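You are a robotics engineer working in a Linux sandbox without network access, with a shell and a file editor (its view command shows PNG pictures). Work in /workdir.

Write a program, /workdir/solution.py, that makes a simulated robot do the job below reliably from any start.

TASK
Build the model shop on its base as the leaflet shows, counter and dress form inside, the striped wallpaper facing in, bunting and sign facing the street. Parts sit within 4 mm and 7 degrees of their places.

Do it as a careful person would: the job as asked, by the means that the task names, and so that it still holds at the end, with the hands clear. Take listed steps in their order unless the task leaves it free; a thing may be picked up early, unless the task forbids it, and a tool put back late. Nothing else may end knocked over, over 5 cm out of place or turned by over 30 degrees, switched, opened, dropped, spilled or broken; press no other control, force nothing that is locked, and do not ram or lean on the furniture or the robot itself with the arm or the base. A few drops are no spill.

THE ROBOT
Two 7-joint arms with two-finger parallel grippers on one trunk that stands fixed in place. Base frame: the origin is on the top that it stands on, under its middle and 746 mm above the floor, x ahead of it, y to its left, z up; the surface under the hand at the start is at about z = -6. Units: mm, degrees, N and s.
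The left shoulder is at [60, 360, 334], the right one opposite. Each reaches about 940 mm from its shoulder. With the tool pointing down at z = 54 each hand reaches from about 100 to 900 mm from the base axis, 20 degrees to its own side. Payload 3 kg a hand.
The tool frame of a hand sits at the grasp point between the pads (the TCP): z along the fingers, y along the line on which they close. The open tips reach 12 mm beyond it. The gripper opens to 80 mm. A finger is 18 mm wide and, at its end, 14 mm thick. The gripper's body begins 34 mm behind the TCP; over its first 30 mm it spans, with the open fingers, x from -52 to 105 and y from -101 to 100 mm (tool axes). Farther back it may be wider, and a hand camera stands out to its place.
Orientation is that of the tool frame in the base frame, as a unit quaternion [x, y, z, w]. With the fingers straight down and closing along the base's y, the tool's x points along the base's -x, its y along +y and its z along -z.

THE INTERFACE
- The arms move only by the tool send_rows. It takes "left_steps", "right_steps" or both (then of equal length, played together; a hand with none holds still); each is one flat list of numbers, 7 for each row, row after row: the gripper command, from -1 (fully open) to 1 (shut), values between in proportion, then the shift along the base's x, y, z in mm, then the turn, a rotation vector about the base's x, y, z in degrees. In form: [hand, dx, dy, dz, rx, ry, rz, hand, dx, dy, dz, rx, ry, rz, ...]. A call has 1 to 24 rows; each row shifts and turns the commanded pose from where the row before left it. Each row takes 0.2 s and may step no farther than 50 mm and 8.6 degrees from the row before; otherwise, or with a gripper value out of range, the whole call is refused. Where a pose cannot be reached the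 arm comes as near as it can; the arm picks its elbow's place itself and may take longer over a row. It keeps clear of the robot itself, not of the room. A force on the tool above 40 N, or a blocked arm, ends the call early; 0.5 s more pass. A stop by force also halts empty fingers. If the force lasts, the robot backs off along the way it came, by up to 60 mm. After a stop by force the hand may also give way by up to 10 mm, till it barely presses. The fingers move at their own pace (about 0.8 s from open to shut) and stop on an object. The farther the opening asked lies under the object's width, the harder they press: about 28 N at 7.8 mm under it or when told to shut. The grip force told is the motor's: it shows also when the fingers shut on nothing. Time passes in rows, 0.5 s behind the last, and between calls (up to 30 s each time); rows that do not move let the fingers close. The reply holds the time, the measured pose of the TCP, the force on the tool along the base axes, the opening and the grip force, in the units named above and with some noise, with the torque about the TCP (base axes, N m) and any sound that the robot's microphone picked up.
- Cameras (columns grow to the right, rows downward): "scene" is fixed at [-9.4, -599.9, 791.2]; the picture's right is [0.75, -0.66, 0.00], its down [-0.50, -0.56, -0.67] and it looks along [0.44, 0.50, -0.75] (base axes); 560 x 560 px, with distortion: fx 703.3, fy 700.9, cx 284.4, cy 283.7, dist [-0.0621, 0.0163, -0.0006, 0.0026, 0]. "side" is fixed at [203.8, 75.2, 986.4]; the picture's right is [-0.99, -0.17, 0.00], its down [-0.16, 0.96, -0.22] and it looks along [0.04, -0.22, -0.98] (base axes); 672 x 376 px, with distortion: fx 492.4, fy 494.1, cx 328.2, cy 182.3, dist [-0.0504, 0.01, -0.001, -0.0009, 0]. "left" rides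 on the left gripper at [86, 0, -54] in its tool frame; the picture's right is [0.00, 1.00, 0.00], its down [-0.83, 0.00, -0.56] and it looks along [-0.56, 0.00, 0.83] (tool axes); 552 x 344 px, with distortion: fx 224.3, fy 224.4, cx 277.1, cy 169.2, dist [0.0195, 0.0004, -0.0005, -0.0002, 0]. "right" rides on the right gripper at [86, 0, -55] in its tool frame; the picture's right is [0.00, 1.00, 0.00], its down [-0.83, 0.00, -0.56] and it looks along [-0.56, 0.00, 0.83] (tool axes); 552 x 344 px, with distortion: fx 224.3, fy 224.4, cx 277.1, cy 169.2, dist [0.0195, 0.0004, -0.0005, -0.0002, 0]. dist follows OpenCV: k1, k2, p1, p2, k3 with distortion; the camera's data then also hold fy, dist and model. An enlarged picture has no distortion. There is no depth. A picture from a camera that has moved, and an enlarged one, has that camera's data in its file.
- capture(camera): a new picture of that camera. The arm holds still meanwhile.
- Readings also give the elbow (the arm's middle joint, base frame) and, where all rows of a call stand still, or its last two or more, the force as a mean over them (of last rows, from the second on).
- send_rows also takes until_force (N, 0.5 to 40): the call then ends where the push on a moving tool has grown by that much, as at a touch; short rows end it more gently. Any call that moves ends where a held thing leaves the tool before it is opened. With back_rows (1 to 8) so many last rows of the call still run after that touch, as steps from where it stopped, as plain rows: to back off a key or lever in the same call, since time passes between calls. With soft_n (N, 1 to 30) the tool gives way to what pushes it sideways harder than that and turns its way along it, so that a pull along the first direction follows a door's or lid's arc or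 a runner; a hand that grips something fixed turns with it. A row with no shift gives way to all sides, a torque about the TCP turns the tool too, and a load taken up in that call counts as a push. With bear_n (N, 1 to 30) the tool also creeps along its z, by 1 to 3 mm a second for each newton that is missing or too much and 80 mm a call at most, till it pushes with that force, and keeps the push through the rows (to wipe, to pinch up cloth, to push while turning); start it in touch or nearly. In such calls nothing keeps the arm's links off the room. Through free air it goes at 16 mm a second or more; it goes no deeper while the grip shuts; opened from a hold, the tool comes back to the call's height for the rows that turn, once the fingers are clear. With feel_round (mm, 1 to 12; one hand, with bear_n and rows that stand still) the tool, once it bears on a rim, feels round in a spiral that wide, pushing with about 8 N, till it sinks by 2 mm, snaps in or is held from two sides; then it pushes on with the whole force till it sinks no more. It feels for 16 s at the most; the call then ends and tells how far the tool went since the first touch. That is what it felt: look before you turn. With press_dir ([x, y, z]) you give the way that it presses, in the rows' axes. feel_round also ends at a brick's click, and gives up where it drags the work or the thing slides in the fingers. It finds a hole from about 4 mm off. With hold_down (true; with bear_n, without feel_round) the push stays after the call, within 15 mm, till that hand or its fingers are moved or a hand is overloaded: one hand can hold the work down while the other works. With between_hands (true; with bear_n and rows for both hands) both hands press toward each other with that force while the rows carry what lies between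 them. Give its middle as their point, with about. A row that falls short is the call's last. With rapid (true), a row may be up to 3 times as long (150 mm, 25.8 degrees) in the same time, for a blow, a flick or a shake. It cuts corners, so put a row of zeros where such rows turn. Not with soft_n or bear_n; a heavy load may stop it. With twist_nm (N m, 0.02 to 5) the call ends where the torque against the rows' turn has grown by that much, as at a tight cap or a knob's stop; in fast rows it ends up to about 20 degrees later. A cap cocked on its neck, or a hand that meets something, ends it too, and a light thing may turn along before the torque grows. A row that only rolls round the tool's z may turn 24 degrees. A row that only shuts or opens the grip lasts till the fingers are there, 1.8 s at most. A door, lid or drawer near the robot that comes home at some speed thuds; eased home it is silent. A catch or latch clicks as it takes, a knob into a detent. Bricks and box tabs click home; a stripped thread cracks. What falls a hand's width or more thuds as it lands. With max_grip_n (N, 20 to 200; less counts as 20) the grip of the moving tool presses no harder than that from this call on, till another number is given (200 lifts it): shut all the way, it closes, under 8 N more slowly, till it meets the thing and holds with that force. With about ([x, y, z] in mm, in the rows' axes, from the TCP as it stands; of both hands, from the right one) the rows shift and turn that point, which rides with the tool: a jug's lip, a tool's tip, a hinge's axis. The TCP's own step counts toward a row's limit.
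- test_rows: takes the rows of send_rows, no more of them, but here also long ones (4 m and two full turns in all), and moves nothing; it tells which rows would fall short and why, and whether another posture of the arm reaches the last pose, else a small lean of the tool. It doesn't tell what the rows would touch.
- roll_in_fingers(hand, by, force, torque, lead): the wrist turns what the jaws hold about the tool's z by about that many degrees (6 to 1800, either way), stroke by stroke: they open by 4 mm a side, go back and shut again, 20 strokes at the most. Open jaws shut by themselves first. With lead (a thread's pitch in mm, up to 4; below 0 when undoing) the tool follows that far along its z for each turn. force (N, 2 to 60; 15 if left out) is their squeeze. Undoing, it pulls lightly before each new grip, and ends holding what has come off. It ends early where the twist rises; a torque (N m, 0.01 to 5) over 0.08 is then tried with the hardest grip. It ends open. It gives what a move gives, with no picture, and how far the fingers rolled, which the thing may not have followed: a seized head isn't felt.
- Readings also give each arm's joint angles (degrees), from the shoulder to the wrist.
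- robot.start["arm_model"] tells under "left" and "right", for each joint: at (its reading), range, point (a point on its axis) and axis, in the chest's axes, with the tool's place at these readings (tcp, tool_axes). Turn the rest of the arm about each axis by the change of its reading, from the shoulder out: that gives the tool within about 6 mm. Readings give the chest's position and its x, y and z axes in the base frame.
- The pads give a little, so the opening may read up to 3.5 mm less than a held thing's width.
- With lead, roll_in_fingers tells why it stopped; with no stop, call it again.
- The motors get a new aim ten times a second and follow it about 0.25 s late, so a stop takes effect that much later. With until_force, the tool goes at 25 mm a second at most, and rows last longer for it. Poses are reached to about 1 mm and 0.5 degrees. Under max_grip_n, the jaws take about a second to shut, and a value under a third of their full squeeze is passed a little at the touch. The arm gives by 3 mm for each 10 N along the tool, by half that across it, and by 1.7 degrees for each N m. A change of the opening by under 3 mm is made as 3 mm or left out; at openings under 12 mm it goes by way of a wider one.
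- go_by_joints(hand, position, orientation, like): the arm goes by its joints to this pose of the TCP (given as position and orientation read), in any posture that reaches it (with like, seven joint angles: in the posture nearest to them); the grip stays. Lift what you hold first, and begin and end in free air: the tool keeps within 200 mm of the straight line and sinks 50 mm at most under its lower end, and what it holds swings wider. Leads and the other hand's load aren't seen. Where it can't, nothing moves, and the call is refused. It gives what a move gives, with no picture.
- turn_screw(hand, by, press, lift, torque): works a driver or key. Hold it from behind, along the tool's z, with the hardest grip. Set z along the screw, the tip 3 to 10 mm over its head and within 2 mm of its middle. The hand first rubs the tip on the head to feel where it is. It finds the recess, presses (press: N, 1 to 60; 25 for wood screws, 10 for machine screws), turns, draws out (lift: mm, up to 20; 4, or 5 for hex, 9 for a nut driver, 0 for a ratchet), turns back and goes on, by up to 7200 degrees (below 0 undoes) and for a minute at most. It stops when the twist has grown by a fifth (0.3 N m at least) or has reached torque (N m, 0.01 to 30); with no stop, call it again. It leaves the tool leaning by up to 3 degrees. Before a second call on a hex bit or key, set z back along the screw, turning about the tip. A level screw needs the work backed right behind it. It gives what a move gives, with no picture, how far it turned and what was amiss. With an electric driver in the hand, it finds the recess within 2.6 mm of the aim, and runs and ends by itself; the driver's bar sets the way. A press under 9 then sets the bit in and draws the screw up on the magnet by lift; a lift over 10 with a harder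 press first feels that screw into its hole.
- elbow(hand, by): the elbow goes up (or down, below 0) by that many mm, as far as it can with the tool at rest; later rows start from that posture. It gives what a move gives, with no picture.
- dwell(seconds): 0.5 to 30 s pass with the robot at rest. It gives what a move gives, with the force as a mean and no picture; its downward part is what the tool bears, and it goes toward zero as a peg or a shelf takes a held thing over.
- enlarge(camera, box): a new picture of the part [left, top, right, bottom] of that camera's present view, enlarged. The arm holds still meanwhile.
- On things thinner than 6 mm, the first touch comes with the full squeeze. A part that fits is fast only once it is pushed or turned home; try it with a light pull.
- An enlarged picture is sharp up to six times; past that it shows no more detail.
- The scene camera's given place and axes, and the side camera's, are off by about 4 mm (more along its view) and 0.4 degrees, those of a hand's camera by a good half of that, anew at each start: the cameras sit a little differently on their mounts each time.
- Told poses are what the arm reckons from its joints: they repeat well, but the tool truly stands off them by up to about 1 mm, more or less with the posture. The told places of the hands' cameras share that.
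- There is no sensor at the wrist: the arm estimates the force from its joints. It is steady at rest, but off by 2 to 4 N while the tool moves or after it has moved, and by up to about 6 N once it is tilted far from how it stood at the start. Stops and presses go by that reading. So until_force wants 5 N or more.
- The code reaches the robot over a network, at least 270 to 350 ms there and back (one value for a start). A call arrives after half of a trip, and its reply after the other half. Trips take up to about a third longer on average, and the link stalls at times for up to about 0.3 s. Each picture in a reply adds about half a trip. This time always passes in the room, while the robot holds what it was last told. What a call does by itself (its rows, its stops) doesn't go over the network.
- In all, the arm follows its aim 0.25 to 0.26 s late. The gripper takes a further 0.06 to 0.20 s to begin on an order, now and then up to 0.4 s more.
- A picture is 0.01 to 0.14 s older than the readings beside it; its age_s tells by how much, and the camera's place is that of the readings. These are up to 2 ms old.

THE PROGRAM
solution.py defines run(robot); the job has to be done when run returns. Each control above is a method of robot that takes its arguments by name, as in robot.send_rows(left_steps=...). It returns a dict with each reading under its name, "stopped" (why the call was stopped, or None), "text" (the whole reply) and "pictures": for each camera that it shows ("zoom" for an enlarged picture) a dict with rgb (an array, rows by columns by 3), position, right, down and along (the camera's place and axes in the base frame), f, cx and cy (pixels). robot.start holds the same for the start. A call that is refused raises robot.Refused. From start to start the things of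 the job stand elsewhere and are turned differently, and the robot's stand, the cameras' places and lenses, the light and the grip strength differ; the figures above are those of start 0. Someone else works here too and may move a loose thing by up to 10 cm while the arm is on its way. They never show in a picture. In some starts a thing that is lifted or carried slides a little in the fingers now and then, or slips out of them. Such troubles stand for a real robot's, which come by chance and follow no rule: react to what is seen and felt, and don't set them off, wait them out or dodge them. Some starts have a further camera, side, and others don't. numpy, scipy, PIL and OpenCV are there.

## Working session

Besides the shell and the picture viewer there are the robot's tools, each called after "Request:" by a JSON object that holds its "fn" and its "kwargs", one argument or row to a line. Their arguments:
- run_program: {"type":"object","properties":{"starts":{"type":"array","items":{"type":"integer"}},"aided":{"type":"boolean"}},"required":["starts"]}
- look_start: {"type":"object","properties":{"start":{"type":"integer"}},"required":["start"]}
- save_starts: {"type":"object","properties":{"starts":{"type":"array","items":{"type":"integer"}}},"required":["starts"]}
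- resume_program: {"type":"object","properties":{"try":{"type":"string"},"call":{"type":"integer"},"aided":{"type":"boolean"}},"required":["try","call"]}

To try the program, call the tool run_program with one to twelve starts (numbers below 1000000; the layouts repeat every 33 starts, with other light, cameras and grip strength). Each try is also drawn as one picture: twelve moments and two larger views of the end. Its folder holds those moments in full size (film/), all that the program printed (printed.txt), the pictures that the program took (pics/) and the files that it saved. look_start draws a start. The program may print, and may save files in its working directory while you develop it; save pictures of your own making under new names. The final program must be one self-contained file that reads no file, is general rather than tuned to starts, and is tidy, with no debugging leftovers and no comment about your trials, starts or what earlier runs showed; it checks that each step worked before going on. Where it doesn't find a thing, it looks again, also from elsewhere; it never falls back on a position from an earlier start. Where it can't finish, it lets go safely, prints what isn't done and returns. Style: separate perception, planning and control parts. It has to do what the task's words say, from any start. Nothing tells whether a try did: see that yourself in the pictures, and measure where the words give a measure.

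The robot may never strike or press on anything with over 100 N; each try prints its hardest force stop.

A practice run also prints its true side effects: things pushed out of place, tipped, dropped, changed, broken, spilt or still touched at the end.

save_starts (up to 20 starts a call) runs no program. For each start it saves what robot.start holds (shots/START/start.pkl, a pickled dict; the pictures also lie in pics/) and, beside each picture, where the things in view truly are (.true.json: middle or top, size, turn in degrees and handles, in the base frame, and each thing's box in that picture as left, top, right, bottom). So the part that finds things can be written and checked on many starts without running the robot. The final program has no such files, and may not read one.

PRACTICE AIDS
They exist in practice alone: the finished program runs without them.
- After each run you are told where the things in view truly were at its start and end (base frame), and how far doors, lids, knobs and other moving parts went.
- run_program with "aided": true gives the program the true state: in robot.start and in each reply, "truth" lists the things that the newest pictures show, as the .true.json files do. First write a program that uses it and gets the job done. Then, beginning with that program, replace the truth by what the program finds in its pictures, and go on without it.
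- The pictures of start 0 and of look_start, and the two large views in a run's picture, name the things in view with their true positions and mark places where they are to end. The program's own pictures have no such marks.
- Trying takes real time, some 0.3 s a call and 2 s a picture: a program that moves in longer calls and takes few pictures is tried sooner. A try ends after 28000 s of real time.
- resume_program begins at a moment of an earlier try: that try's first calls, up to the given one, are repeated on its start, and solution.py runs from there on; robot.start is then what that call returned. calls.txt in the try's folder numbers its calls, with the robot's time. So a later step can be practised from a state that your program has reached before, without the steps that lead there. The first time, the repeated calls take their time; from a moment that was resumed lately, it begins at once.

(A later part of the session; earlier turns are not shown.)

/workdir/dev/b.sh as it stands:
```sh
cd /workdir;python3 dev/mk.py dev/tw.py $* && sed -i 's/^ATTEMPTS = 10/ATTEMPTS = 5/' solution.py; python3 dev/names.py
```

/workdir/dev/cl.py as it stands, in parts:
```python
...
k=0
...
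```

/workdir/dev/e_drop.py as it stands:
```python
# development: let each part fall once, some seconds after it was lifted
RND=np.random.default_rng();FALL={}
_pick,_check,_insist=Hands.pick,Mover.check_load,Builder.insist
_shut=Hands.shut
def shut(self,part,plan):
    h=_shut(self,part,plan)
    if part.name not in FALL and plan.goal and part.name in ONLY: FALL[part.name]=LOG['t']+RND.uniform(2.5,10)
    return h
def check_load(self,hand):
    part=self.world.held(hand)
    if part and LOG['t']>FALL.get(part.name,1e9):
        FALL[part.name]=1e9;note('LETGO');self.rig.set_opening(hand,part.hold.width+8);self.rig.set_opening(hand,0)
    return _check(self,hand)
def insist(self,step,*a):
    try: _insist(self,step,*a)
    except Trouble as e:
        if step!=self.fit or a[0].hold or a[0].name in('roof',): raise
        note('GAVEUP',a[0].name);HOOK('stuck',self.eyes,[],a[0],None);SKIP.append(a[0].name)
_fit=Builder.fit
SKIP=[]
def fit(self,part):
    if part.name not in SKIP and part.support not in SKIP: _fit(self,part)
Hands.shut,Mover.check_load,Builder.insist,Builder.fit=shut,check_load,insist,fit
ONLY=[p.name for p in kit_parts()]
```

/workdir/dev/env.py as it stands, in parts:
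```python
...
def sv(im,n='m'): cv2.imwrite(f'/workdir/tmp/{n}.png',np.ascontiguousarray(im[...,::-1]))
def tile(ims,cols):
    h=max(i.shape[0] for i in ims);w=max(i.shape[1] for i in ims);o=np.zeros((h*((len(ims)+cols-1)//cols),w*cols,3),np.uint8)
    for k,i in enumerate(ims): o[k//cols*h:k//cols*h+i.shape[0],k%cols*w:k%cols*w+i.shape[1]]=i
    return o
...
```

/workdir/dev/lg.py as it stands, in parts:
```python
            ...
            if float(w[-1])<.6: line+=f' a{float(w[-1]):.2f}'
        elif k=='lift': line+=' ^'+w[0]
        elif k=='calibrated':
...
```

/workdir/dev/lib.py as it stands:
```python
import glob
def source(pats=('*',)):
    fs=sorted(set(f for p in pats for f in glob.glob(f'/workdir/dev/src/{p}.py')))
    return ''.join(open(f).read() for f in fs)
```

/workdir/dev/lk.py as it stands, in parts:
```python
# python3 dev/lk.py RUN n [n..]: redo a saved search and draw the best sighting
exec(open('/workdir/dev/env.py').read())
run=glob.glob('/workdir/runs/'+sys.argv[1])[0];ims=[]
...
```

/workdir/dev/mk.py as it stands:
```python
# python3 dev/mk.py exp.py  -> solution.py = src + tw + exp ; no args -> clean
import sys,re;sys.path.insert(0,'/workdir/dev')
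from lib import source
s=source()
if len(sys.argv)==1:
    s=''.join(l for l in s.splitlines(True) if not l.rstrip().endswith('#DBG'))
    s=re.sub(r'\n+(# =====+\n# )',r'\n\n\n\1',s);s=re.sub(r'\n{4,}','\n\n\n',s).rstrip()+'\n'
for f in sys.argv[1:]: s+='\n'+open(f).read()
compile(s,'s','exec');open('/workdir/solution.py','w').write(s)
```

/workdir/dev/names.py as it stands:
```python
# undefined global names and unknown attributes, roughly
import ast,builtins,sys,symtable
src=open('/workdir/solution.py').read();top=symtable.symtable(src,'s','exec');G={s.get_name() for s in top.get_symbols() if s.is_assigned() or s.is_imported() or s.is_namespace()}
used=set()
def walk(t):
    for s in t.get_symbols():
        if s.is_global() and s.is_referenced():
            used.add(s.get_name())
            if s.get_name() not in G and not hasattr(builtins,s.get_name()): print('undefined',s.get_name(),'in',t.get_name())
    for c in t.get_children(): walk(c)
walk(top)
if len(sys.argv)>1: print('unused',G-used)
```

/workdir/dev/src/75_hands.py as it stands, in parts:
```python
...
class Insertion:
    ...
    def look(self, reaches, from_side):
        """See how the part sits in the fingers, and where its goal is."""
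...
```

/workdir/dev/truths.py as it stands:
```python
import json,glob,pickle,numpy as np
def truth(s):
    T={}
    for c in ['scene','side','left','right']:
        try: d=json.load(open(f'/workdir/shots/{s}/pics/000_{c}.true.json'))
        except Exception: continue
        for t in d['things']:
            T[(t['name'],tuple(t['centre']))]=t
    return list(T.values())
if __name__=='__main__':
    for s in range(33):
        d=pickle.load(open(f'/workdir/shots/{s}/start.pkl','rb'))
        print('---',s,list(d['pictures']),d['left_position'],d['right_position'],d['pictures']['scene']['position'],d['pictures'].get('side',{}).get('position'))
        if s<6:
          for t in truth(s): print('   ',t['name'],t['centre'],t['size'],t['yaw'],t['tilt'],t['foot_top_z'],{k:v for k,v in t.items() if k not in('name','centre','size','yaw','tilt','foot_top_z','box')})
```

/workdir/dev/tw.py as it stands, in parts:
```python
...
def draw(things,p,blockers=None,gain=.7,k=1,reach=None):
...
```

```bash
cd /workdir && grep -h -B1 -A1 "SAG" runs/033_start1[0128]/log.txt | grep -v "^--\|base\|REPLY\|lift" | sed 's/  */ /g' | cut -c1-150; grep -h END runs/033*/log.txt | sed 's/\[/ /;s/\]/ /' | awk '{n=NF;d=sqrt($(n-4)^2+$(n-3)^2+$(n-2)^2); if(d>1.5||$(n-1)>1||$n>1.5)print}'
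```

```text
 416 SAG 0.492 18.405
 416 fit 025_stand 0.63/71 [0.17 0.52 0.25 0.61 2.11 0. ] true-est [-0.9 -1.4 -2.9] tilt 6 !!! tool [-1. -0. 3.2]
 421 SAG 10.0 66.0
 421 fit 027_stand 0.91/80 [-0.13 0.24 -0.47 -0.54 -8.28 -0. ] true-est [ 0.2 0.1 -0.7] tilt 8
 651 pushed 0 6.0 8.098 [-0.32 -0.76]
 652 SAG 33.264 51.684
 652 fit 071_right_wall 0.95/57 [-0. 0.6 -0.41 0.03 0. -0.19] true-est [0.2 0.2 0.7] tilt 0
 1242 SAG 48.09 65.08
 1242 fit 186_middle_pot 0.78/116 [-0.66 0.38 -0.06 4.77 0.42 -0. ] true-est [-1.3 -1.4 -0.5] tilt 1
 408 SAG 30.934 50.301
 408 fit 044_left_wall 0.96/55 [ 0. -0.32 0.57 0.15 0. -0.05] true-est [-0.3 0.3 0.2] tilt 0
 540 SAG 33.503 46.61
 540 fit 071_gate 0.89/59 [ 0. -0.03 0.7 -0.05 0. 0.04] true-est [-0.3 -0.5 0.3] tilt 0
 739 SAG -27.934 79.798
 739 fit 128_lamp 0.84/117 [-2.06 0.36 0.78 -0.55 -1.09 -0. ] true-est [ 1.1 0.4 -0.9] tilt 5
 860 SAG 40.176 53.465
 860 fit 148_middle_pot 0.74/110 [ 0.05 0.17 -0.09 5.18 0.19 -0. ] true-est [ 0.8 -0.2 -0.6] tilt 1
 706 SAG 41.0 57.423
 706 fit 076_gate 0.99/59 [ 0. -0.45 1.16 -0.11 0. -0.01] true-est [ 0.5 -0.7 0.5] tilt 0
 771 SAG -23.735 102.634
 771 fit 129_lamp 0.93/120 [-2.51 -0.2 0.46 -1.16 -0.95 -0. ] true-est [ 0.1 -1.4 -1.3] tilt 5
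 868 SAG 37.126 49.18
 868 fit 147_left_pot 0.76/93 [-0.44 0.38 0.12 4.62 -0.35 0. ] true-est [-0.2 0.8 -1.2] tilt 0
   922 END left pot   0.6 -1.4 -0.3  0 0.0
  1043 END gate   0.7  1.2 -0.9  0 0.0
```

```bash
cd /workdir && bash dev/b.sh dev/e_drop.py
```

```text
(no output)
```

Request:
{"fn": "run_program", "kwargs": {
  "starts": [15,16,17,19],
  "aided": true
}}

```text
start 15: the program ran to its end; ended at 2926 s after 1602 calls; force stops 0; side effects: none; picture: runs/034_start15/film.png
truly, at the start (base frame, mm): shop base middle [257.0, -104.0, 6.0], turned -178.0 degrees; shop counter middle [160.0, -229.0, 15.0], turned 163.0 degrees; dress form stand middle [162.0, 260.0, 21.0], turned 155.0 degrees; dress form middle [311.0, -219.0, 15.0], turned 72.0 degrees; long shop wall middle [383.0, 118.0, 44.0], turned -76.0 degrees; short shop wall middle [242.0, 129.0, 44.0], turned -76.0 degrees; short shop wall middle [307.0, 52.0, 44.0], turned -76.0 degrees; gate panel middle [286.0, 135.0, 44.0], turned -76.0 degrees; window panel middle [339.0, 107.0, 44.0], turned -76.0 degrees; shop roof middle [447.0, -113.0, 8.0], turned -82.0 degrees; shop sign middle [201.0, 108.0, 21.0], turned -76.0 degrees; chimney middle [416.0, -301.0, 15.0], turned 43.0 degrees; rose pot middle [259.0, -350.0, 14.0], turned -107.0 degrees; rose pot middle [248.0, -259.0, 14.0], turned -56.0 degrees; street lamp middle [220.0, 31.0, 47.0], turned -76.0 degrees; shop leaflet middle [633.0, -49.0, 128.0], turned -96.0 degrees
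truly, at the end (base frame, mm): shop base middle [256.0, -102.0, 6.0], turned -178.0 degrees; shop counter middle [286.0, -127.0, 20.0], turned 2.0 degrees; dress form stand middle [221.0, 113.0, 20.0], turned -1.0 degrees; dress form middle [311.0, -219.0, 15.0], turned 72.0 degrees; long shop wall middle [258.0, -149.0, 44.0], turned -178.0 degrees; short shop wall middle [329.0, -122.0, 44.0], turned 92.0 degrees; short shop wall middle [183.0, -127.0, 44.0], turned -87.0 degrees; gate panel middle [303.0, -98.0, 44.0], turned -178.0 degrees; window panel middle [227.0, -101.0, 44.0], turned -178.0 degrees; shop roof middle [256.0, -124.0, 87.0], turned -178.0 degrees; shop sign middle [267.0, -108.0, 103.0], turned -178.0 degrees; chimney middle [201.0, -136.0, 103.0], turned 2.0 degrees; rose pot middle [332.0, -64.0, 19.0], turned -81.0 degrees; rose pot middle [272.0, -66.0, 19.0], turned -145.0 degrees; street lamp middle [177.0, -68.0, 47.0], turned 2.0 degrees; spacer strip middle [270.0, -723.0, 11.0], turned 6.0 degrees
BAD [('stand', [-0.4, -236.0, -5.7], 90, 0), ('dress form', [-78.8, 98.9, -35.3], 0, 0)] 2

start 16: the program ran to its end; ended at 3613 s after 2007 calls; force stops 0; side effects: none; picture: runs/034_start16/film.png
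truly, at the start (base frame, mm): shop base middle [243.0, -352.0, 2.0], turned -15.0 degrees; shop counter middle [172.0, -490.0, 10.0], turned -121.0 degrees; dress form stand middle [526.0, -63.0, 16.0], turned 122.0 degrees; dress form middle [463.0, -448.0, 11.0], turned 171.0 degrees; long shop wall middle [412.0, -43.0, 38.0], turned -82.0 degrees; short shop wall middle [278.0, -18.0, 38.0], turned -82.0 degrees; short shop wall middle [332.0, -97.0, 38.0], turned -82.0 degrees; gate panel middle [321.0, -17.0, 38.0], turned -82.0 degrees; window panel middle [369.0, -49.0, 38.0], turned -82.0 degrees; shop roof middle [511.0, -273.0, 3.0], turned -51.0 degrees; shop sign middle [236.0, -33.0, 16.0], turned -82.0 degrees; chimney middle [274.0, -214.0, 10.0], turned 13.0 degrees; rose pot middle [508.0, -402.0, 9.0], turned -41.0 degrees; rose pot middle [468.0, -75.0, 9.0], turned 173.0 degrees; street lamp middle [247.0, -109.0, 41.0], turned -82.0 degrees; book cover middle [392.0, -650.0, 9.0], turned -84.0 degrees
truly, at the end (base frame, mm): shop base middle [341.0, -321.0, 2.0], turned 75.0 degrees; shop counter middle [309.0, -343.0, 15.0], turned 75.0 degrees; dress form stand middle [329.0, -290.0, 20.0], turned 155.0 degrees; dress form middle [329.0, -290.0, 44.0], turned -153.0 degrees; long shop wall middle [297.0, -310.0, 38.0], turned 75.0 degrees; short shop wall middle [303.0, -383.0, 38.0], turned -15.0 degrees; short shop wall middle [338.0, -247.0, 38.0], turned 166.0 degrees; gate panel middle [332.0, -366.0, 38.0], turned 75.0 degrees; window panel middle [350.0, -296.0, 38.0], turned 75.0 degrees; shop roof middle [321.0, -315.0, 79.0], turned 75.0 degrees; shop sign middle [332.0, -330.0, 95.0], turned 75.0 degrees; chimney middle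 [325.0, -262.0, 95.0], turned 76.0 degrees; rose pot middle [370.0, -346.0, 14.0], turned -111.0 degrees; rose pot middle [355.0, -402.0, 14.0], turned -94.0 degrees; street lamp middle [395.0, -258.0, 41.0], turned -106.0 degrees; spacer strip middle [297.0, -759.0, 6.0], turned 6.0 degrees
BAD [] 0

start 17: the program ran to its end; ended at 5595 s after 3050 calls; force stops 2, the hardest at 64 N; side effects: none; picture: runs/034_start17/film.png
truly, at the start (base frame, mm): shop base middle [270.0, -328.0, 3.0], turned -99.0 degrees; shop counter middle [401.0, -362.0, 12.0], turned -131.0 degrees; dress form stand middle [175.0, -26.0, 18.0], turned 69.0 degrees; dress form middle [162.0, -512.0, 13.0], turned -17.0 degrees; long shop wall middle [413.0, -40.0, 40.0], turned -85.0 degrees; short shop wall middle [278.0, -6.0, 40.0], turned -85.0 degrees; short shop wall middle [329.0, -91.0, 40.0], turned -85.0 degrees; gate panel middle [323.0, -8.0, 40.0], turned -85.0 degrees; window panel middle [370.0, -43.0, 40.0], turned -85.0 degrees; shop roof middle [457.0, -241.0, 5.0], turned -179.0 degrees; shop sign middle [235.0, -20.0, 18.0], turned -85.0 degrees; chimney middle [452.0, -464.0, 12.0], turned -152.0 degrees; rose pot middle [395.0, -512.0, 11.0], turned 28.0 degrees; rose pot middle [182.0, -322.0, 11.0], turned 81.0 degrees; street lamp middle [242.0, -98.0, 43.0], turned -85.0 degrees; book page middle [345.0, -656.0, 10.0], turned -95.0 degrees
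truly, at the end (base frame, mm): shop base middle [341.0, -283.0, 3.0], turned -158.0 degrees; shop counter middle [378.0, -295.0, 17.0], turned 22.0 degrees; dress form stand middle [153.0, -331.0, 3.0], turned -40.0 degrees; dress form middle [162.0, -512.0, 13.0], turned -17.0 degrees; long shop wall middle [359.0, -326.0, 40.0], turned -158.0 degrees; short shop wall middle [415.0, -275.0, 40.0], turned 112.0 degrees; short shop wall middle [239.0, -349.0, 6.0], turned -67.0 degrees; gate panel middle [383.0, -262.0, 40.0], turned -158.0 degrees; window panel middle [315.0, -290.0, 40.0], turned -158.0 degrees; shop roof middle [349.0, -303.0, 82.0], turned -158.0 degrees; shop sign middle [537.0, -14.0, -2.0], turned 97.0 degrees; chimney middle [302.0, -332.0, 98.0], turned -158.0 degrees; rose pot middle [352.0, -255.0, 18.0], turned 123.0 degrees; rose pot middle [398.0, -221.0, 16.0], turned -123.0 degrees; street lamp middle [256.0, -277.0, 43.0], turned -44.0 degrees; book cover middle [264.0, -648.0, 10.0], turned -95.0 degrees
Not done, since the counter is not where it was. Not seated: stand, dress form, long wall, right wall, sign, middle pot.
BAD [('stand', [165.0, -45.4, -19.3], 90, 0), ('dress form', [224.4, 125.7, -33.4], 0, 0)] 5

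start 19: the program ran to its end; ended at 3780 s after 2274 calls; force stops 0; side effects: none; picture: runs/034_start19/film.png
truly, at the start (base frame, mm): shop base middle [286.0, -427.0, 4.0], turned -97.0 degrees; shop counter middle [442.0, -527.0, 13.0], turned 58.0 degrees; dress form stand middle [157.0, -490.0, 19.0], turned -179.0 degrees; dress form middle [250.0, -581.0, 13.0], turned 39.0 degrees; long shop wall middle [348.0, -198.0, 41.0], turned -106.0 degrees; short shop wall middle [232.0, -120.0, 41.0], turned -106.0 degrees; short shop wall middle [250.0, -217.0, 41.0], turned -106.0 degrees; gate panel middle [273.0, -136.0, 41.0], turned -106.0 degrees; window panel middle [305.0, -186.0, 41.0], turned -106.0 degrees; shop roof middle [412.0, -402.0, 6.0], turned -98.0 degrees; shop sign middle [186.0, -117.0, 19.0], turned -106.0 degrees; chimney middle [487.0, -511.0, 13.0], turned 132.0 degrees; rose pot middle [152.0, -540.0, 12.0], turned 54.0 degrees; rose pot middle [485.0, -186.0, 12.0], turned 104.0 degrees; street lamp middle [165.0, -193.0, 44.0], turned -106.0 degrees; shop leaflet middle [627.0, -420.0, 127.0], turned -90.0 degrees
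truly, at the end (base frame, mm): shop base middle [407.0, -358.0, 4.0], turned 19.0 degrees; shop counter middle [370.0, -343.0, 18.0], turned -160.0 degrees; dress form stand middle [426.0, -330.0, 24.0], turned -62.0 degrees; dress form middle [426.0, -329.0, 47.0], turned 89.0 degrees; long shop wall middle [391.0, -314.0, 41.0], turned 20.0 degrees; short shop wall middle [332.0, -361.0, 41.0], turned 109.0 degrees; short shop wall middle [467.0, -313.0, 41.0], turned 109.0 degrees; gate panel middle [363.0, -376.0, 41.0], turned 20.0 degrees; window panel middle [433.0, -351.0, 41.0], turned 19.0 degrees; shop roof middle [490.0, -90.0, 6.0], turned -129.0 degrees; shop sign middle [187.0, -117.0, 19.0], turned -106.0 degrees; chimney middle [487.0, -511.0, 13.0], turned 132.0 degrees; rose pot middle [152.0, -540.0, 12.0], turned 54.0 degrees; rose pot middle [485.0, -186.0, 12.0], turned 104.0 degrees; street lamp middle [165.0, -193.0, 44.0], turned -106.0 degrees; book page middle [205.0, -746.0, 10.0], turned -90.0 degrees
Not done, since the stand is not where it was. Not seated: stand, dress form, roof, chimney, sign, lamp, left pot, middle pot.
BAD [('dress form', [-0.3, 1.4, -1.0], 5, 0), ('left wall', [0.3, -0.2, -0.4], 0, 180)] 8
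```

```bash
cd /workdir && python3 dev/lg.py '034_start1[5]' | cut -c1-330; python3 dev/lg.py '034_start19' | cut -c1-400
```

```text
# 034_start15
167 counter left 1.7 L12.0: ^210 <LETGO> <SAG -17.55 12.39> [006_cou 0.66/38 (1,-1,-6 t0)] <counter has slid in fingers>
233 counter left 0.6 L15.6: <SAG 9.58 50.0> <counter has slid in fingers>
241 counter left 3.4 L14.1: DROP243 <counter LOST> w5 c6 E:coun 1.04 t0
347 stand right 2.4 L22.0: ^371 DROP375 <LETGO> <stand LOST> w7 c8 E:stan 0.70 t89 c9 E:stan 0.64 t88 c10 E:stan 0.54 t121 (17,-198,24 t90) c11 E:stan 0.54 t168 (5,-15,-16 t90) a12 c13 E:stan 0.53 t125 (13,-200,22 t90) c14 E:stan 0.47 t69 (-236,616,2 t90) c15 E:stan 0.45 t82 (-238,594,6 t90) c16 E:stan 0.29 t103 (192,93,15 t90) 
905 long wall left 0.8 L0.0: ^951 <LETGO> [027_lon 0.60/64 (0,-0,-12 t0)] p13 [029_lon 0.59/64 (0,-0,-12 t0)] p13 [031_lon 0.67/64 (1,-0,-12 t1)] <SAG 1.61 73.90> [033_lon 0.56/271 (1,-0,-7 t1)] [034_lon 0.56/271 (1,-0,-7 t1)] [035_lon 0.56/271 (1,-0,-7 t1)] p8 [036_lon 0.74/61 (0,-0,-8 t1)] p7 [038_lon 0.75/61 (0,-0,-8 t0)] [04
1109 left wall right 1.8 L0.0: ^1132 <LETGO> <left wall LOST> w27 c28 E:left 1.10 t90 <face left wall -1.0 0.21> <face left wall -1.0 0.21> <face left wall -1.0 0.24>
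1191 rescue left wall right 11.1 69.7 [-25. 12. 43.]: ^1220 DROP1223 <left wall LOST> w29 c30 E:left 1.00 t90 <face left wall -1.0 0.12> <face left wall -1.0 0.19> <face left wall -1.0 0.19>
1274 rescue left wall right 11.1 69.7 [25. 12. 43.]: ^1302
1306 rescue-lay left wall: w31 c32 E:left 0.97 t90 <face left wall -1.0 0.15> <face left wall -1.0 0.20> <face left wall -1.0 0.15>
1377 rescue left wall left 3.3 43.8 [ 0. 12. 39.]: ^1399
1403 handover left wall right 4.9:
1476 right wall left 0.8 L0.0: ^1494 <LETGO> <right wall LOST> w33 c34 E:righ 1.00 t0 <face right wall 1.0 0.01>
1590 window left 1 L0.0: ^1605 <LETGO> [097_win 0.62/62 (1,0,-5 t0)] p13 <SAG 4.16 20.06> p2
1646 gate right 1.3 L0.0: ^1666 <LETGO> <gate LOST> w35 c36 E:gate 1.00 t0 <face gate 1.0 0.18>
1795 roof left 1.7 L0.0: ^1811 DROP1815 <roof LOST> w37 c38 E:roof 1.11 t0
1864 roof left 1.7 L0.0: ^1883 <LETGO> <roof LOST> w39 c40 E:roof 1.12 t0
1938 roof left 1.7 L0.0: [136_roo 0.05/256 (-39,-66,1 t0)] <roof LOST> w41 c42 E:roof 1.19 t0
2059 chimney left 1.4 L0 to roof: ^2075 <LETGO> <chimney LOST> w43 c44 E:chim 0.93 t1
2145 rescue sign left 12.1 63.7 [ 0. 8. 25.]: ^2196
2220 rescue sign right 11.6 3.9 [26. 0. 31.]: ^2271
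2296 lamp left 1.1 L0.0: ^2315 <LETGO> <lamp LOST> w45 c46 E:lamp 1.14 t0
2374 left pot left 4 L30.0: ^2393 <LETGO> <left pot LOST> w47 c48 E:left 0.92 t2
2452 middle pot left 5.7 L30.0: ^2470 <LETGO> <middle pot LOST> w49 c50 E:midd 0.99 t1
2530 middle pot left 5.6 L30.0: ^2555 DROP2561 <middle pot LOST> w51 c52 E:midd 0.94 t84
2617 rescue middle pot left 10 31.6 [-0. 10. 16.]: ^2643
2647 rescue-lay middle pot: w53 c54 E:midd 0.93 t83
2717 rescue middle pot left 2.9 18.7 [ 0. 7. -1.]: ^2743
2748 handover middle pot right 9.2:
2798 middle pot right 0.2 L0 to None: <SAG 83.93 112.10> p0
2834 middle pot right 4.8 L30.0: ^2850 p8 p-0 a0.55 c:chim0.55
# 034_start19
145 counter right 3.1 L-22.0: ^185 <LETGO> <counter LOST> w5 c6 E:coun 1.00 t0
235 counter right 3.1 L-22.0: ^255 p8 <SAG 8.57 36.0> p-0
290 roof right 1.6 L0 to None: ^314 <LETGO> <roof LOST> w7 c8 E:roof 1.17 t0
484 stand right 8 L30.0: ^508 <LETGO> <stand LOST> w11 c12 E:stan 0.99 t89
560 rescue stand right 6.8 13.6 [ 0. 7. -2.]: ^591
594 handover stand left 5.9:
670 dress form right 1.9 L-12 to stand: ^690 <LETGO> <dress form LOST> w13 c14 E:dres 0.45 t1 (-2,6,-8 t0) a15 c16 E:dres 0.47 t153 (-26,-631,38 t0) c17 E:dres 0.50 t146 (122,-375,41 t0) c18 E:dres 0.47 t138 (126,-378,38 t0) <dress form LOST> w19 c20 E:dres 0.47 t98 (6,5,-8 t0) a21 c22 E:dres 0.53 t144 (126,-374,41 t0) <dress form LOST> w23 c24 E:dres 0.42 t110 (7,-2,-10 t0) a25 c26 E:dres 0.47 t1
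1259 slide dress form [ 0. 35.] 0.0: [045_dre 0.19/117 (130,-378,41 t0)] <dress form LOST> w30 c31 E:dres 0.51 t144 (122,-375,42 t0) c32 E:dres 0.48 t135 (118,-378,44 t0) a33 c34 E:dres 0.49 t157 (-30,-636,41 t0) c35 E:dres 0.48 t157 (-30,-632,41 t0) c36 E:dres 0.46 t137 (121,-374,42 t0) <dress form LOST> <GAVEUP dress form>
1484 long wall left 1.5 L0.0: ^1504 <LETGO> <long wall LOST> w38 c39 E:long 0.91 t1 (-0,0,-4 t0) <face long wall -1.0 0.00>
1573 long wall left 1.4 L0.0: [051_lon 0.88/70 (-0,-0,-4 t0)] [052_lon 0.89/143 (-0,-0,-5 t0)] ^1596 [054_lon 0.82/60 (-0,-0,-4 t0)] [056_lon 0.91/60 (-1,-1,-4 t0)] p4 [058_lon 0.84/60 (-1,0,-4 t0)] p4 [060_lon 0.85/60 (-1,-0,-3 t0)] p0
1663 left wall left 1.8 L12.0: ^1679 <LETGO> <left wall LOST> w40 c41 E:left 0.97 t1
1802 right wall left 2 L0.0: ^1818 <LETGO> <right wall LOST> w42 c43 E:righ 0.94 t95 <face right wall 1.0 0.00> <face right wall 1.0 0.00> <face right wall 1.0 0.00>
1875 slide right wall [-60. 0.] 0.0: <SHORT ["left hand out of reach, approached as far as the arm can: row 2 (row 2: the arm wo> w44 c45 E:righ 1.10 t91 <face right wall -1.0 0.00> <face right wall -1.0 0.00> <face right wall -1.0 0.00>
1981 slide right wall [-35. 0.] 0.0: w46 c47 E:righ 1.07 t91 <face right wall 1.0 0.00> <face right wall 1.0 0.00> <face right wall 1.0 0.00>
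2076 rescue right wall left 4.2 43.5 [ 0. -12. 13.]: ^2102
2105 handover right wall right 3.4:
2188 window right 4.5 L0.0: ^2204 <LETGO> <window LOST> w48 c49 E:wind 1.04 t90 <face window 1.0 0.07> <face window 1.0 0.11> <face window 1.0 0.05>
2263 slide window [ -60. -103.9] 0.0: w50 c51 E:wind 1.01 t90 <face window 1.0 0.01> <face window 1.0 0.02> <face window 1.0 0.01>
2348 slide window [ -60. -103.9] 0.0: w52 c53 E:wind 0.96 t90 <face window -1.0 0.01> <face window -1.0 0.01> <face window -1.0 0.01>
2432 rescue window right 5.1 69.2 [49. 12. 43.]: ^2451
2455 handover window left 7.8:
2531 gate left 4 L0.0: ^2547 <LETGO> <gate LOST> w54 c55 E:gate 1.03 t0
2603 gate left 4 L0.0: ^2627 p-0 [146_sta 0.02/80] [147_sta 0.22/91] c:stan0.22 <stand LOST> w56 c57 E:stan 0.41 t42 (-3,17,-67 t0) c58 E:stan 0.35 t96 (-56,-151,-9 t0) c59 E:stan 0.51 t93 (-90,44,15 t0) c60 E:stan 0.35 t172 (76,12,-32 t0) a61 c62 E:stan 0.44 t102 (39,-509,27 t0) c63 E:stan 0.47 t107 (40,-524,27 t0) c64 E:stan 0.48 t81 (114,-474,17 t0) c65 E:stan 0.48 t121 (218,-387,29 t0) <stand 
3740 slide stand [-17.5 -30.3] 0.0: [148_sta 0.30/71 (-122,94,3 t0)] <stand LOST>
```

```bash
cd /workdir && sed -i "s/        elif k=='lift'/        elif k=='face': line+=f' f{float(w[-2])*float(w[-1]):+.2f}'\n        elif k=='lift'/" dev/lg.py && python3 dev/lg.py '034_start17' | cut -c1-420; grep -n "examined stand\|TROUBLE\|====" runs/034_start15/log.txt | sed 's/  */ /g' | awk -F'[: ]+' '$2>370&&$2<905' | cut -c1-80 | head -40
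```

```text
# 034_start17
169 counter left 2.3 L12.0: ^217 <LETGO> <counter LOST> w5 c6 E:coun 1.09 t25
284 rescue counter left 8.7 17.5 [ 2. 0. 19.]: ^335
421 roof right 1.5 L0 to None: ^454 <LETGO> <roof LOST> w7 c8 E:roof 1.18 t0
614 left pot left 3.9 L30 to None: ^638 <LETGO> <left pot LOST> w11 c12 E:left 0.95 t84
714 stand left 1.7 L0.0: ^740 <LETGO> <stand LOST> w13 c14 E:stan 0.87 t91 <NOWAY> <stand LOST> w15 c16 E:stan 0.88 t91 <NOWAY> <stand LOST> w17 c18 E:stan 0.87 t90 <NOWAY> <stand LOST> w19 c20 E:stan 0.86 t91 <NOWAY> <stand LOST> <GAVEUP stand>
1038 long wall left 1.2 L0.0: ^1091 <LETGO> <long wall LOST> w22 c23 E:long 0.53 t3 (-122,-178,-8 t0) f+0.02 f-0.00 c24 E:long 0.51 t10 (-120,-170,-0 t0) f-0.01 c25 E:long 0.43 t45 (-151,-100,-36 t0) f-0.01 f-0.01 c26 E:long 0.51 t15 (-134,-154,-6 t0) f+0.01 a27 c28 E:long 0.77 t0 (-202,258,7 t0) f-0.01 <NOWAY> <long wall LOST> w29 c30 E:long 0.83 t8 (-117,386,7 t0) f+0.05
1382 rescue long wall right 6.1 3.9 [69. 0. 76.]: [041_lon 0.78/73 (-118,388,8 t0)] [042_lon 0.44/146 (-118,388,8 t0)] <long wall LOST> w31 c32 E:long 0.70 t3 (-115,491,8 t0) f+0.04 c33 E:long 0.67 t17 (-130,433,2 t0) f+0.01 f+0.04 c34 E:long 0.76 t11 (-126,434,0 t0) f-0.03
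1484 rescue long wall right 6.2 3.9 [-69. 0. 76.]: [043_lon 0.04/73 (-127,434,0 t0)] <long wall LOST> w35 c36 E:long 0.71 t18 (-143,518,10 t0) f+0.03 c37 E:long 0.81 t13 (-135,396,10 t0)
1564 rescue long wall right 6.1 3.9 [-69. 0. 76.]: [044_lon 0.76/73 (-135,396,10 t0)] [045_lon 0.43/146 (-135,394,10 t0)] [046_lon 0.22/150 (-134,395,10 t0)] <long wall LOST> <GAVEUP long wall>
1583 left wall right 1.3 L0.0: ^1600 <LETGO> <left wall LOST> w39 c40 E:left 0.99 t0 f-0.01
1726 right wall left 2.2 L12.0: ^1748 <LETGO> <right wall LOST> w41 c42 E:righ 0.94 t104 f+0.20 f+0.22 f+0.18
1812 rescue right wall left 2 42.9 [ 0. 7. 35.]: <right wall LOST> w43 c44 E:righ 0.91 t104 f+0.19 f+0.21 f+0.19
1888 rescue right wall left 3 42.9 [ 0. 5. 33.]: <right wall LOST> w45 c46 E:righ 0.90 t104 f-0.19 f-0.18 f-0.17
1960 rescue right wall right 3.9 42.9 [ 0. 5. 33.]: <right wall LOST> w47 c48 E:righ 0.94 t104 f+0.20 f+0.19 f+0.18
2023 rescue right wall left 4 42.9 [ 0. 11. 10.]: <right wall LOST> <GAVEUP right wall>
2049 window left 1 L0.0: ^2065 <LETGO> [076_win 0.53/62 (1,1,-6 t0)] p5 [078_win 0.52/62 (1,1,-5 t0)] p6 [080_win 0.54/62 (0,1,-5 t1)] a0.52 [082_win 0.45/280 (-1,0,-3 t0)] [083_win 0.45/280 (-1,0,-3 t0)] [084_win 0.45/280 (-1,0,-3 t0)] i0.49 p4 [085_win 0.66/65 (-1,-0,-4 t0)] p4 [087_win 0.66/65 (-1,1,-3 t0)] a0.56 p1
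2189 gate left 1.1 L0.0: ^2206 DROP2209 <gate LOST> w50 c51 E:gate 1.08 t0 f+0.01
2260 gate left 1.1 L0.0: ^2279 <LETGO> <gate LOST> w52 c53 E:gate 0.97 t11 f+0.01
2335 rescue gate left 6 3.9 [24. 0. 41.]: ^2361
2365 handover gate right 7.6:
2412 gate right 1.2 L30.2: p7 p-0 a0.57 [118_cou 0.30/50]
2514 chimney right 3.3 L-22 to roof: ^2534 <LETGO> <chimney LOST> w54 c55 E:chim 0.96 t0
2588 chimney right 3.5 L-22 to roof: ^2610 p8 p9 <SAG 18.21 36.48> p-0
2674 sign left 1.7 L0 to roof: ^2693 <LETGO> <sign LOST> w56 c57 E:sign 0.91 t91 f-0.34 f-0.28 f-0.37
2756 slide sign [103.9 60. ] 0.0: [162_sig 0.46/199 (-1,3,-0 t90)] w58 c59 E:sign 0.96 t79 f-0.37 f-0.61 f-0.59
2848 slide sign [77.9 45. ] 0.0: [163_sig 0.41/73] [164_sig 0.38/185 (-2,2,-3 t90)] <sign LOST> w60 c61 E:sign 0.93 t90 f+0.42 f+0.51 f+0.51
2930 rescue sign left 12.1 62.4 [ 0. -12. 13.]: ^2956
2959 rescue-lay sign: w62 c63 E:sign 0.91 t90 f-0.32 f-0.37 f-0.49
3026 rescue sign right 6.9 23.4 [-34. -12. 20.]: ^3055
3059 rescue-lay sign: w64 c65 E:sign 0.85 t90 f+0.14 f+0.45 f+0.40
3134 rescue sign right 6.8 23.4 [-34. -12. 20.]: ^3160
3163 rescue-lay sign: w66 c67 E:sign 0.87 t94 f+0.19 f+0.48 f+0.43
3236 slide sign [-60. 0.] 0.0: [175_sig 0.40/186] <sign LOST> w68 c69 E:sign 0.90 t90 f-0.22 f-0.50 f-0.44
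3326 rescue sign right 6.8 23.4 [-34. -12. 20.]: ^3353
3357 rescue-lay sign: w70 c71 E:sign 0.88 t90 f+0.13 f+0.48 f+0.46
3430 rescue sign right 6.8 23.4 [-34. -12. 20.]: ^3458
3462 rescue-lay sign: w72 c73 E:sign 0.90 t90 f-0.21 f-0.51 f-0.47
3533 rescue sign right 6.8 23.4 [-34. -12. 20.]: ^3560
3564 rescue-lay sign: w74 c75 E:sign 0.91 t90 f-0.22 f-0.52 f-0.45
3634 rescue sign right 6.8 23.4 [-34. -12. 20.]: ^3661
3665 rescue-lay sign: w76 c77 E:sign 0.90 t90 f-0.21 f-0.50 f-0.43 <sign does not get to its seat>
3738 rescue sign left 6.8 23.4 [ 34. -12. 20.]: ^3760
3763 rescue-lay sign: w78 c79 E:sign 0.88 t90 f-0.22 f-0.51 f-0.46
3827 rescue sign left 6.8 23.4 [ 34. -12. 20.]: ^3849
3853 rescue-lay sign: w80 c81 E:sign 0.89 t90 f-0.23 f-0.51 f-0.44
3918 rescue sign left 6.8 23.4 [ 34. -12. 20.]: ^3939
3942 rescue-lay sign: w82 c83 E:sign 0.90 t90 f-0.22 f-0.52 f-0.47
4007 rescue sign left 6.8 23.4 [ 34. -12. 20.]: [199_sig 0.47/184 (1,3,0 t90)] ^4028
4032 rescue-lay sign: DROP4034 <sign LOST> <GAVEUP sign>
4038 lamp left 2 L0.0: ^4054 <LETGO> <lamp LOST> w85 c86 E:lamp 1.05 t89
4114 rescue lamp left 2.1 16.2 [ 0. 7. 42.]: ^4141
4145 handover lamp right 8.5: <SHORT ['left hand out of reach, approached as far as the arm can: row 1 (row 1: the arm wo>
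4281 rescue left pot left 2.8 18.3 [ 0. 7. -1.]: REF REF REF REF ^4308
4312 handover left pot right 9.4:
4358 left pot right 0.4 L0.1 to None: <SAG 99.08 111.66> p0
4397 left pot right 2.4 L-22.0: ^4416 p9 p1
4456 middle pot right 6.9 L-22.0: ^4472 <LETGO> <middle pot LOST> w87 c88 E:midd 0.91 t81 <NOWAY> <middle pot LOST> w89 c90 E:midd 0.86 t82 <NOWAY> <middle pot LOST> w91 c92 E:midd 0.82 t82 <NOWAY> <middle pot LOST> w93 c94 E:midd 0.90 t82 <NOWAY> <middle pot LOST> <GAVEUP middle pot> a0.52 [259_cou 0.16/27] c:coun0.16 <counter LOST> w96 a97 c98 E:coun 0.48 t180 (179,328,5 t0) c99 E:coun 0.57 t164 (177,311,4 t0) c100
67: 378 TROUBLE the stand is not where it was
70: 430 examined stand 0.702 88.702 [ 0.7 -0.6 -0.8] tilt 90
72: 448 examined stand 0.638 87.75 [ 0.8 -0.5 -0.7] tilt 90
74: 467 examined stand 0.536 121.488 [ 16.7 -198.2 24. ] tilt 90 !!! tool [-56.5
76: 484 examined stand 0.542 167.716 [ 5. -14.8 -15.6] tilt 90 !!! tool [-18.1 1
79: 594 examined stand 0.53 124.999 [ 12.8 -199.9 21.5] tilt 90 !!! tool [-60.7 
82: 612 examined stand 0.469 69.167 [-236.4 615.9 1.9] tilt 90 !!! tool [659.6 -
84: 628 examined stand 0.454 81.918 [-238.2 594.5 6.1] tilt 90 !!! tool [ 583.5 
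86: 648 examined stand 0.288 103.002 [191.9 92.8 14.8] tilt 90 !!! tool [ 25.7 2
87: 648 TROUBLE the stand is not where it was
90: 698 examined stand 0.61 95.188 [ 7.7 -21.4 6.8] tilt 90 !!! tool [-19.8 -0.1
92: 719 examined stand 0.726 92.115 [ 0.5 -0.2 0.8] tilt 90
94: 719 TROUBLE the stand is not where it was
97: 796 examined stand 0.57 98.806 [ 0.9 -0.5 1.9] tilt 90
99: 814 examined stand 0.826 90.321 [ 0.6 -0.5 -0.1] tilt 90
101: 814 TROUBLE the stand is not where it was
104: 888 examined stand 0.618 91.28 [0.4 0.5 4.2] tilt 90 !!! tool [ 1.7 0.4 -3.
```

```bash
cd /workdir && python3 - <<'E'
import glob,re
for f in sorted(glob.glob('runs/0[23]*/log.txt')):
    L=open(f).read().split('\n');out=[];lift=0;n=0;lg=[];name=''
    for l in L:
        w=l.split()
        if len(w)>1 and w[1]=='LETGO': lg.append(float(w[0]))
    sl=0
    for l in L:
        w=l.split()
        if len(w)<2: continue
        if w[1]=='====': name=' '.join(w[2:4])[:9]
        if w[1] in('lift',): lift=float(w[0]);n+=1
        if 'left the tool' in l and all(not 0<=float(w[0])-t<4 for t in lg): out.append(f'{name}+{float(w[0])-lift:.0f}')
    if n>=8: print(f.split('/')[1],n,out)
E
grep -h "above 40\|go_by.*stopped\|GO off" runs/034_start17/log.txt | cut -c1-260 | head -8
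```

```text
024_start11 14 []
024_start12 13 []
024_start14 16 ['roof righ+5', 'roof righ+5']
024_start15 8 ['counter l+9']
024_start18 14 []
024_start2 14 []
024_start3 15 []
024_start6 13 ['gate righ+4']
024_start7 17 []
024_start9 9 []
027_start0 17 ['stand lef+5', 'stand lef+5', 'dress for+4']
027_start1 9 ['gate left+5', 'gate left+5']
027_start2 11 []
028_start2 15 []
028_start3 15 []
028_start4 14 []
028_start6 14 []
030_start14 17 []
030_start18 14 []
030_start8 16 []
031_start0 20 ['dress for+5', 'dress for+5', 'left pot+85']
031_start11 10 ['chimney r+456', 'chimney r+456']
031_start15 12 []
031_start18 21 ['rescue wi+3']
033_start10 15 []
033_start11 14 []
033_start12 14 []
033_start13 15 []
033_start18 14 []
034_start15 26 ['counter l+33', 'counter l+33', 'rescue le+3', 'roof left+4', 'middle po+6', 'middle po+6']
034_start16 25 []
034_start17 35 ['gate left+3', 'rescue-la+6']
034_start19 16 []
   485 GO off 8.931 None [-10.  -1.  35. 132. -14.  53. -66.] [-1.0, -1.3, 26.5, 132.4, -13.7, 52.8, -65.9]
  1310 GO off 7.768 None [-20.  -3. -13. 135.   0.  68.  31.] [-27.4, -2.9, -5.5, 134.9, 0.6, 67.7, 30.4]
  1344 GO off 8.906 None [ 26.   2. -46. 122.  15.  60.  72.] [35.2, 2.4, -55.2, 121.9, 15.9, 60.0, 71.8]
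  1358 GO off 6.08 None [   6.    6.  -36.  111.   -7.   56. -126.] [0.1, 5.7, -29.7, 111.4, -7.7, 56.2, -125.5]
  1375 GO off 7.772 None [  6.  -4. -37. 140.  -4.  44.  42.] [-1.3, -4.0, -29.3, 139.6, -3.1, 43.9, 41.6]
  1406 GO off 9.766 None [-27.   4. -11. 125.  14.  57.  54.] [-17.7, 4.3, -20.4, 125.1, 14.2, 57.7, 53.3]
  1457 GO off 6.184 None [-39.   4.   8. 122.  -1.  54.  84.] [-32.8, 3.9, 1.5, 122.1, -0.3, 53.8, 83.9]
  1981 GO off 8.184 None [-77.  -1.  60. 163.  -1.  77.  19.] [-69.4, -0.1, 51.7, 162.4, -1.8, 76.7, 19.3]
```

```bash
cd /workdir && cat dev/lk.py dev/cl.py; cat > dev/cs.py <<'E'
# python3 dev/cs.py RUN:look[:pic] ... -> tiles of the saved pictures
exec(open('/workdir/dev/env.py').read())
ims=[]
for a in sys.argv[1:]:
    r,n,*k=a.split(':');W,P,t,d=look(glob.glob(f'/workdir/runs/{r}/look{int(n):02d}.pkl')[0])
    for i in (map(int,k[0]) if k else range(len(P))):
        im=draw([],P[i]);s=min(420/im.shape[1],290/im.shape[0]);im=cv2.resize(im,None,fx=s,fy=s,interpolation=cv2.INTER_AREA)
        cv2.putText(im,f'{a} {d["name"]}',(4,12),0,.4,(255,0,255),1,cv2.LINE_AA);ims.append(im)
sv(tile(ims,3))
E
python3 dev/cs.py 034_start17:14:02 034_start17:22:1 034_start17:42:01 034_start17:88:1 034_start19:14:01 034_start15:8:1
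```

```text
# python3 dev/lk.py RUN n [n..]: redo a saved search and draw the best sighting
exec(open('/workdir/dev/env.py').read())
run=glob.glob('/workdir/runs/'+sys.argv[1])[0];ims=[]
note=lambda *a:print('   ',*a)
for n in sys.argv[2:]:
    W,P,th,d=look(f'{run}/look{int(n):02d}.pkl');LOG['truth']=d['truth'];t=time.time();F=Finder(W,P)
    S=F.anyhow(th,d['area'],*{'close':[60000],'wide':[],'all':[810000]}[d['kind']]);print(n,d['kind'],th.name,len(P),round(time.time()-t),'s')
    for m,T in S[:4]: tw=replace(th,pose=T);print('  ',round(m,2),'tilt',round(tw.tilt),truth_miss(tw,P[0]).split('!')[0])
    if S and getattr(th,'printed',0): F.facing(th,S[0][1])
    for p in P:
        im=draw([replace(th,pose=T) for m,T in S[:1]],p,W.blockers(th));k=500/im.shape[1];ims.append(cv2.resize(im,None,fx=k,fy=k,interpolation=cv2.INTER_AREA))
sv(tile(ims,3))
# redo all saved close looks: merit and distance from truth
import os;os.environ['OMP_NUM_THREADS']=os.environ['OPENBLAS_NUM_THREADS']='1'
exec(open('/workdir/dev/env.py').read())
note=lambda *a:None
files=sorted(f for g in sys.argv[2:] for f in glob.glob(f'/workdir/runs/{g}/look*.pkl'))
k=0
for f in files:
    d=pickle.load(open(f,'rb'))
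    if d['kind']!='close': continue
    k+=1
    if k%2!=int(sys.argv[1]): continue
    W,P,th,d=look(f);LOG['truth']=d['truth'];t=time.time();F=Finder(W,P)
    S=F.anyhow(th,d['area'],60000)
    if S: m,T=S[0];tw=replace(th,pose=T);print(f[14:-4],th.name,len(P),round(m,2),'t',round(tw.tilt),truth_miss(tw,P[0]).split('!')[0],round(time.time()-t),'s',flush=True)
```

View /workdir/tmp/m.png

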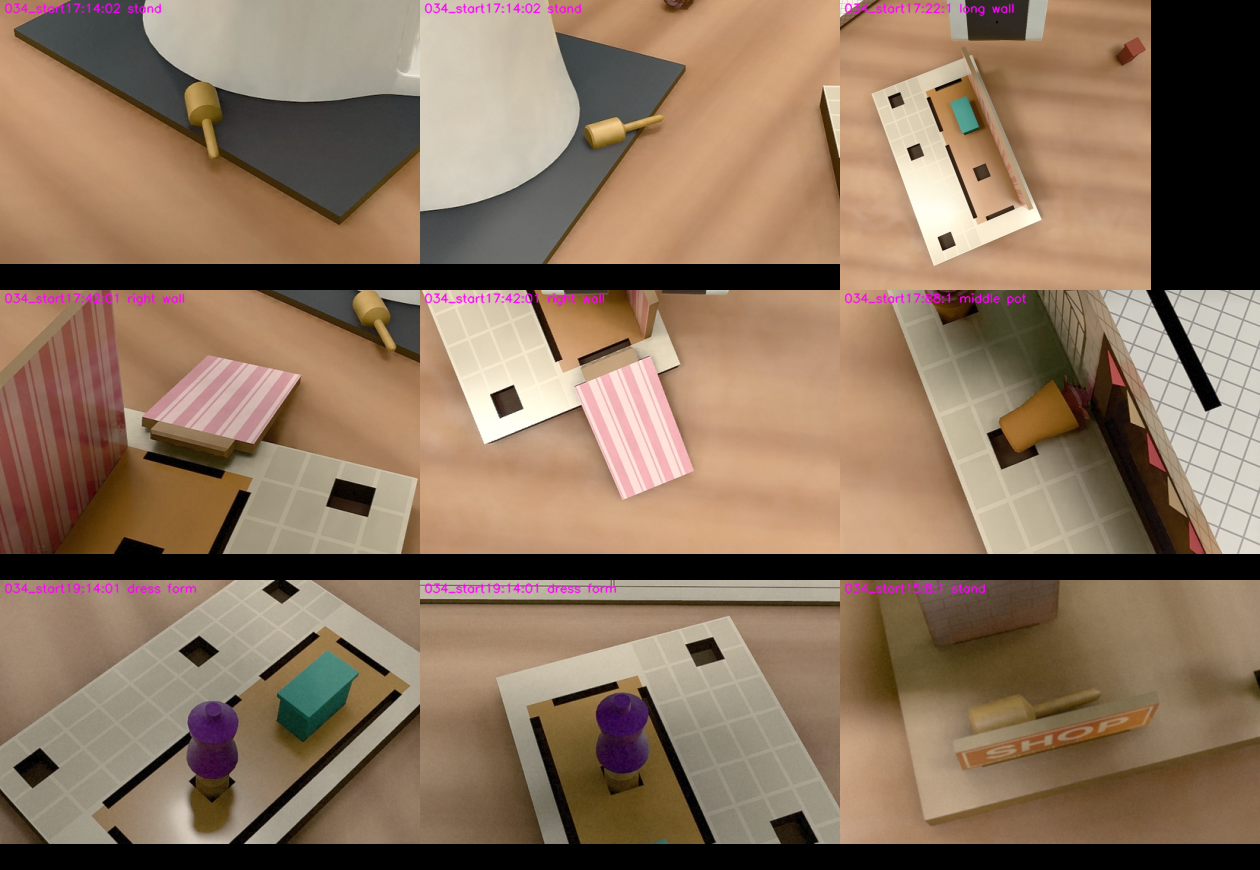

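```bash
cd /workdir && awk '$1>=1812 && $1<=1925' runs/034_start17/log.txt | sed 's/  */ /g' | grep -v "face\|saved\|GO off" | cut -c1-230 | head -16; grep -h "REPLY" runs/034_start17/log.txt | grep -v "as much\|left the tool\|^ *[0-9]*   REPLY send_rows \[.stopped in row [0-9]* (.* hand): the .\{0,6\}\]" | cut -c1-250 | head; python3 dev/lk.py 034_start19 49 51 2>&1 | grep -v "^     *face"
```

```text
 1812 examined right wall 0.943 103.91 [-0.6 0.4 -0.3] tilt 104
 1812 ==== rescue right wall left 2.093 42.96 [ 0. 7. 35.]
 1830 fit 064_right_wall 0.81/95 [ 0.06 -0.8 0.91 -0.02 0.01 -0.06] true-est [-0.6 1.2 -1.2] tilt 104
 1833 fit 065_right_wall 0.81/190 [-0.11 0.04 0.84 0.03 0. -0.08] true-est [-0.5 1.1 -1.1] tilt 104
 1836 REPLY send_rows ['stopped in row 2 (left hand): the fo']
 1836 TROUBLE the right wall is not where it was
 1888 examined right wall 0.909 103.901 [-0.9 0.4 -0.3] tilt 104
 1888 ==== rescue right wall left 3.028 42.96 [ 0. 5. 33.]
 1904 fit 066_right_wall 0.93/97 [-0.11 -0.46 0.88 -0.01 0.01 -0.12] true-est [-0.8 0.8 -1.2] tilt 104
 1907 fit 067_right_wall 0.86/171 [-0.13 0.02 0.18 -0.03 0.07 0. ] true-est [-0.6 0.8 -0.5] tilt 104
 1909 REPLY send_rows ['stopped in row 1 (left hand): the fo']
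 1909 TROUBLE the right wall is not where it was
  1974   REPLY send_rows ['stops so far: 1, the hardest at 64 N', 'stopped in row 6 (right hand): the force on the tool passed its limit at 64 N (the readings are from after the stop); the commanded pose is now the measured one']
  2045   REPLY send_rows ['stops so far: 1, the hardest at 64 N', 'stopped in row 3 (left hand): the fo']
  2090   REPLY send_rows ['stops so far: 1, the hardest at 64 N', 'stopped in row 11 (left hand): the f']
  2092   REPLY send_rows ['stops so far: 1, the hardest at 64 N', 'stopped in row 7 (left hand): the fo']
  2103   REPLY send_rows ['stops so far: 1, the hardest at 64 N', 'stopped in row 5 (left hand): the fo']
  2105   REPLY send_rows ['stops so far: 1, the hardest at 64 N', 'stopped in row 7 (left hand): the fo']
  2135   REPLY send_rows ['stops so far: 1, the hardest at 64 N', 'stopped in row 4 (left hand): the fo']
  2137   REPLY send_rows ['stops so far: 1, the hardest at 64 N', 'stopped in row 8 (left hand): the fo']
  2148   REPLY send_rows ['stops so far: 1, the hardest at 64 N', 'stopped in row 5 (left hand): the fo']
  2151   REPLY send_rows ['stops so far: 1, the hardest at 64 N', 'stopped in row 8 (left hand): the fo']
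49 close window 3 3 s
   1.04 tilt 90 [0.5 0.6 0.4] tilt 90
   1.04 tilt 90 [0.5 0.6 0.4] tilt 90
   1.02 tilt 90 [0.5 0.7 0. ] tilt 90
   0.76 tilt 87 [ 3.7 -8.7  1.7] tilt 90 
51 close window 3 3 s
   1.01 tilt 90 [-0.   0.1  0.2] tilt 90
   1.0 tilt 90 [-0.   0.1 -0.1] tilt 90
   1.0 tilt 90 [-0.   0.1  0.2] tilt 90
   1.0 tilt 90 [-0.   0.1  0.2] tilt 90
```

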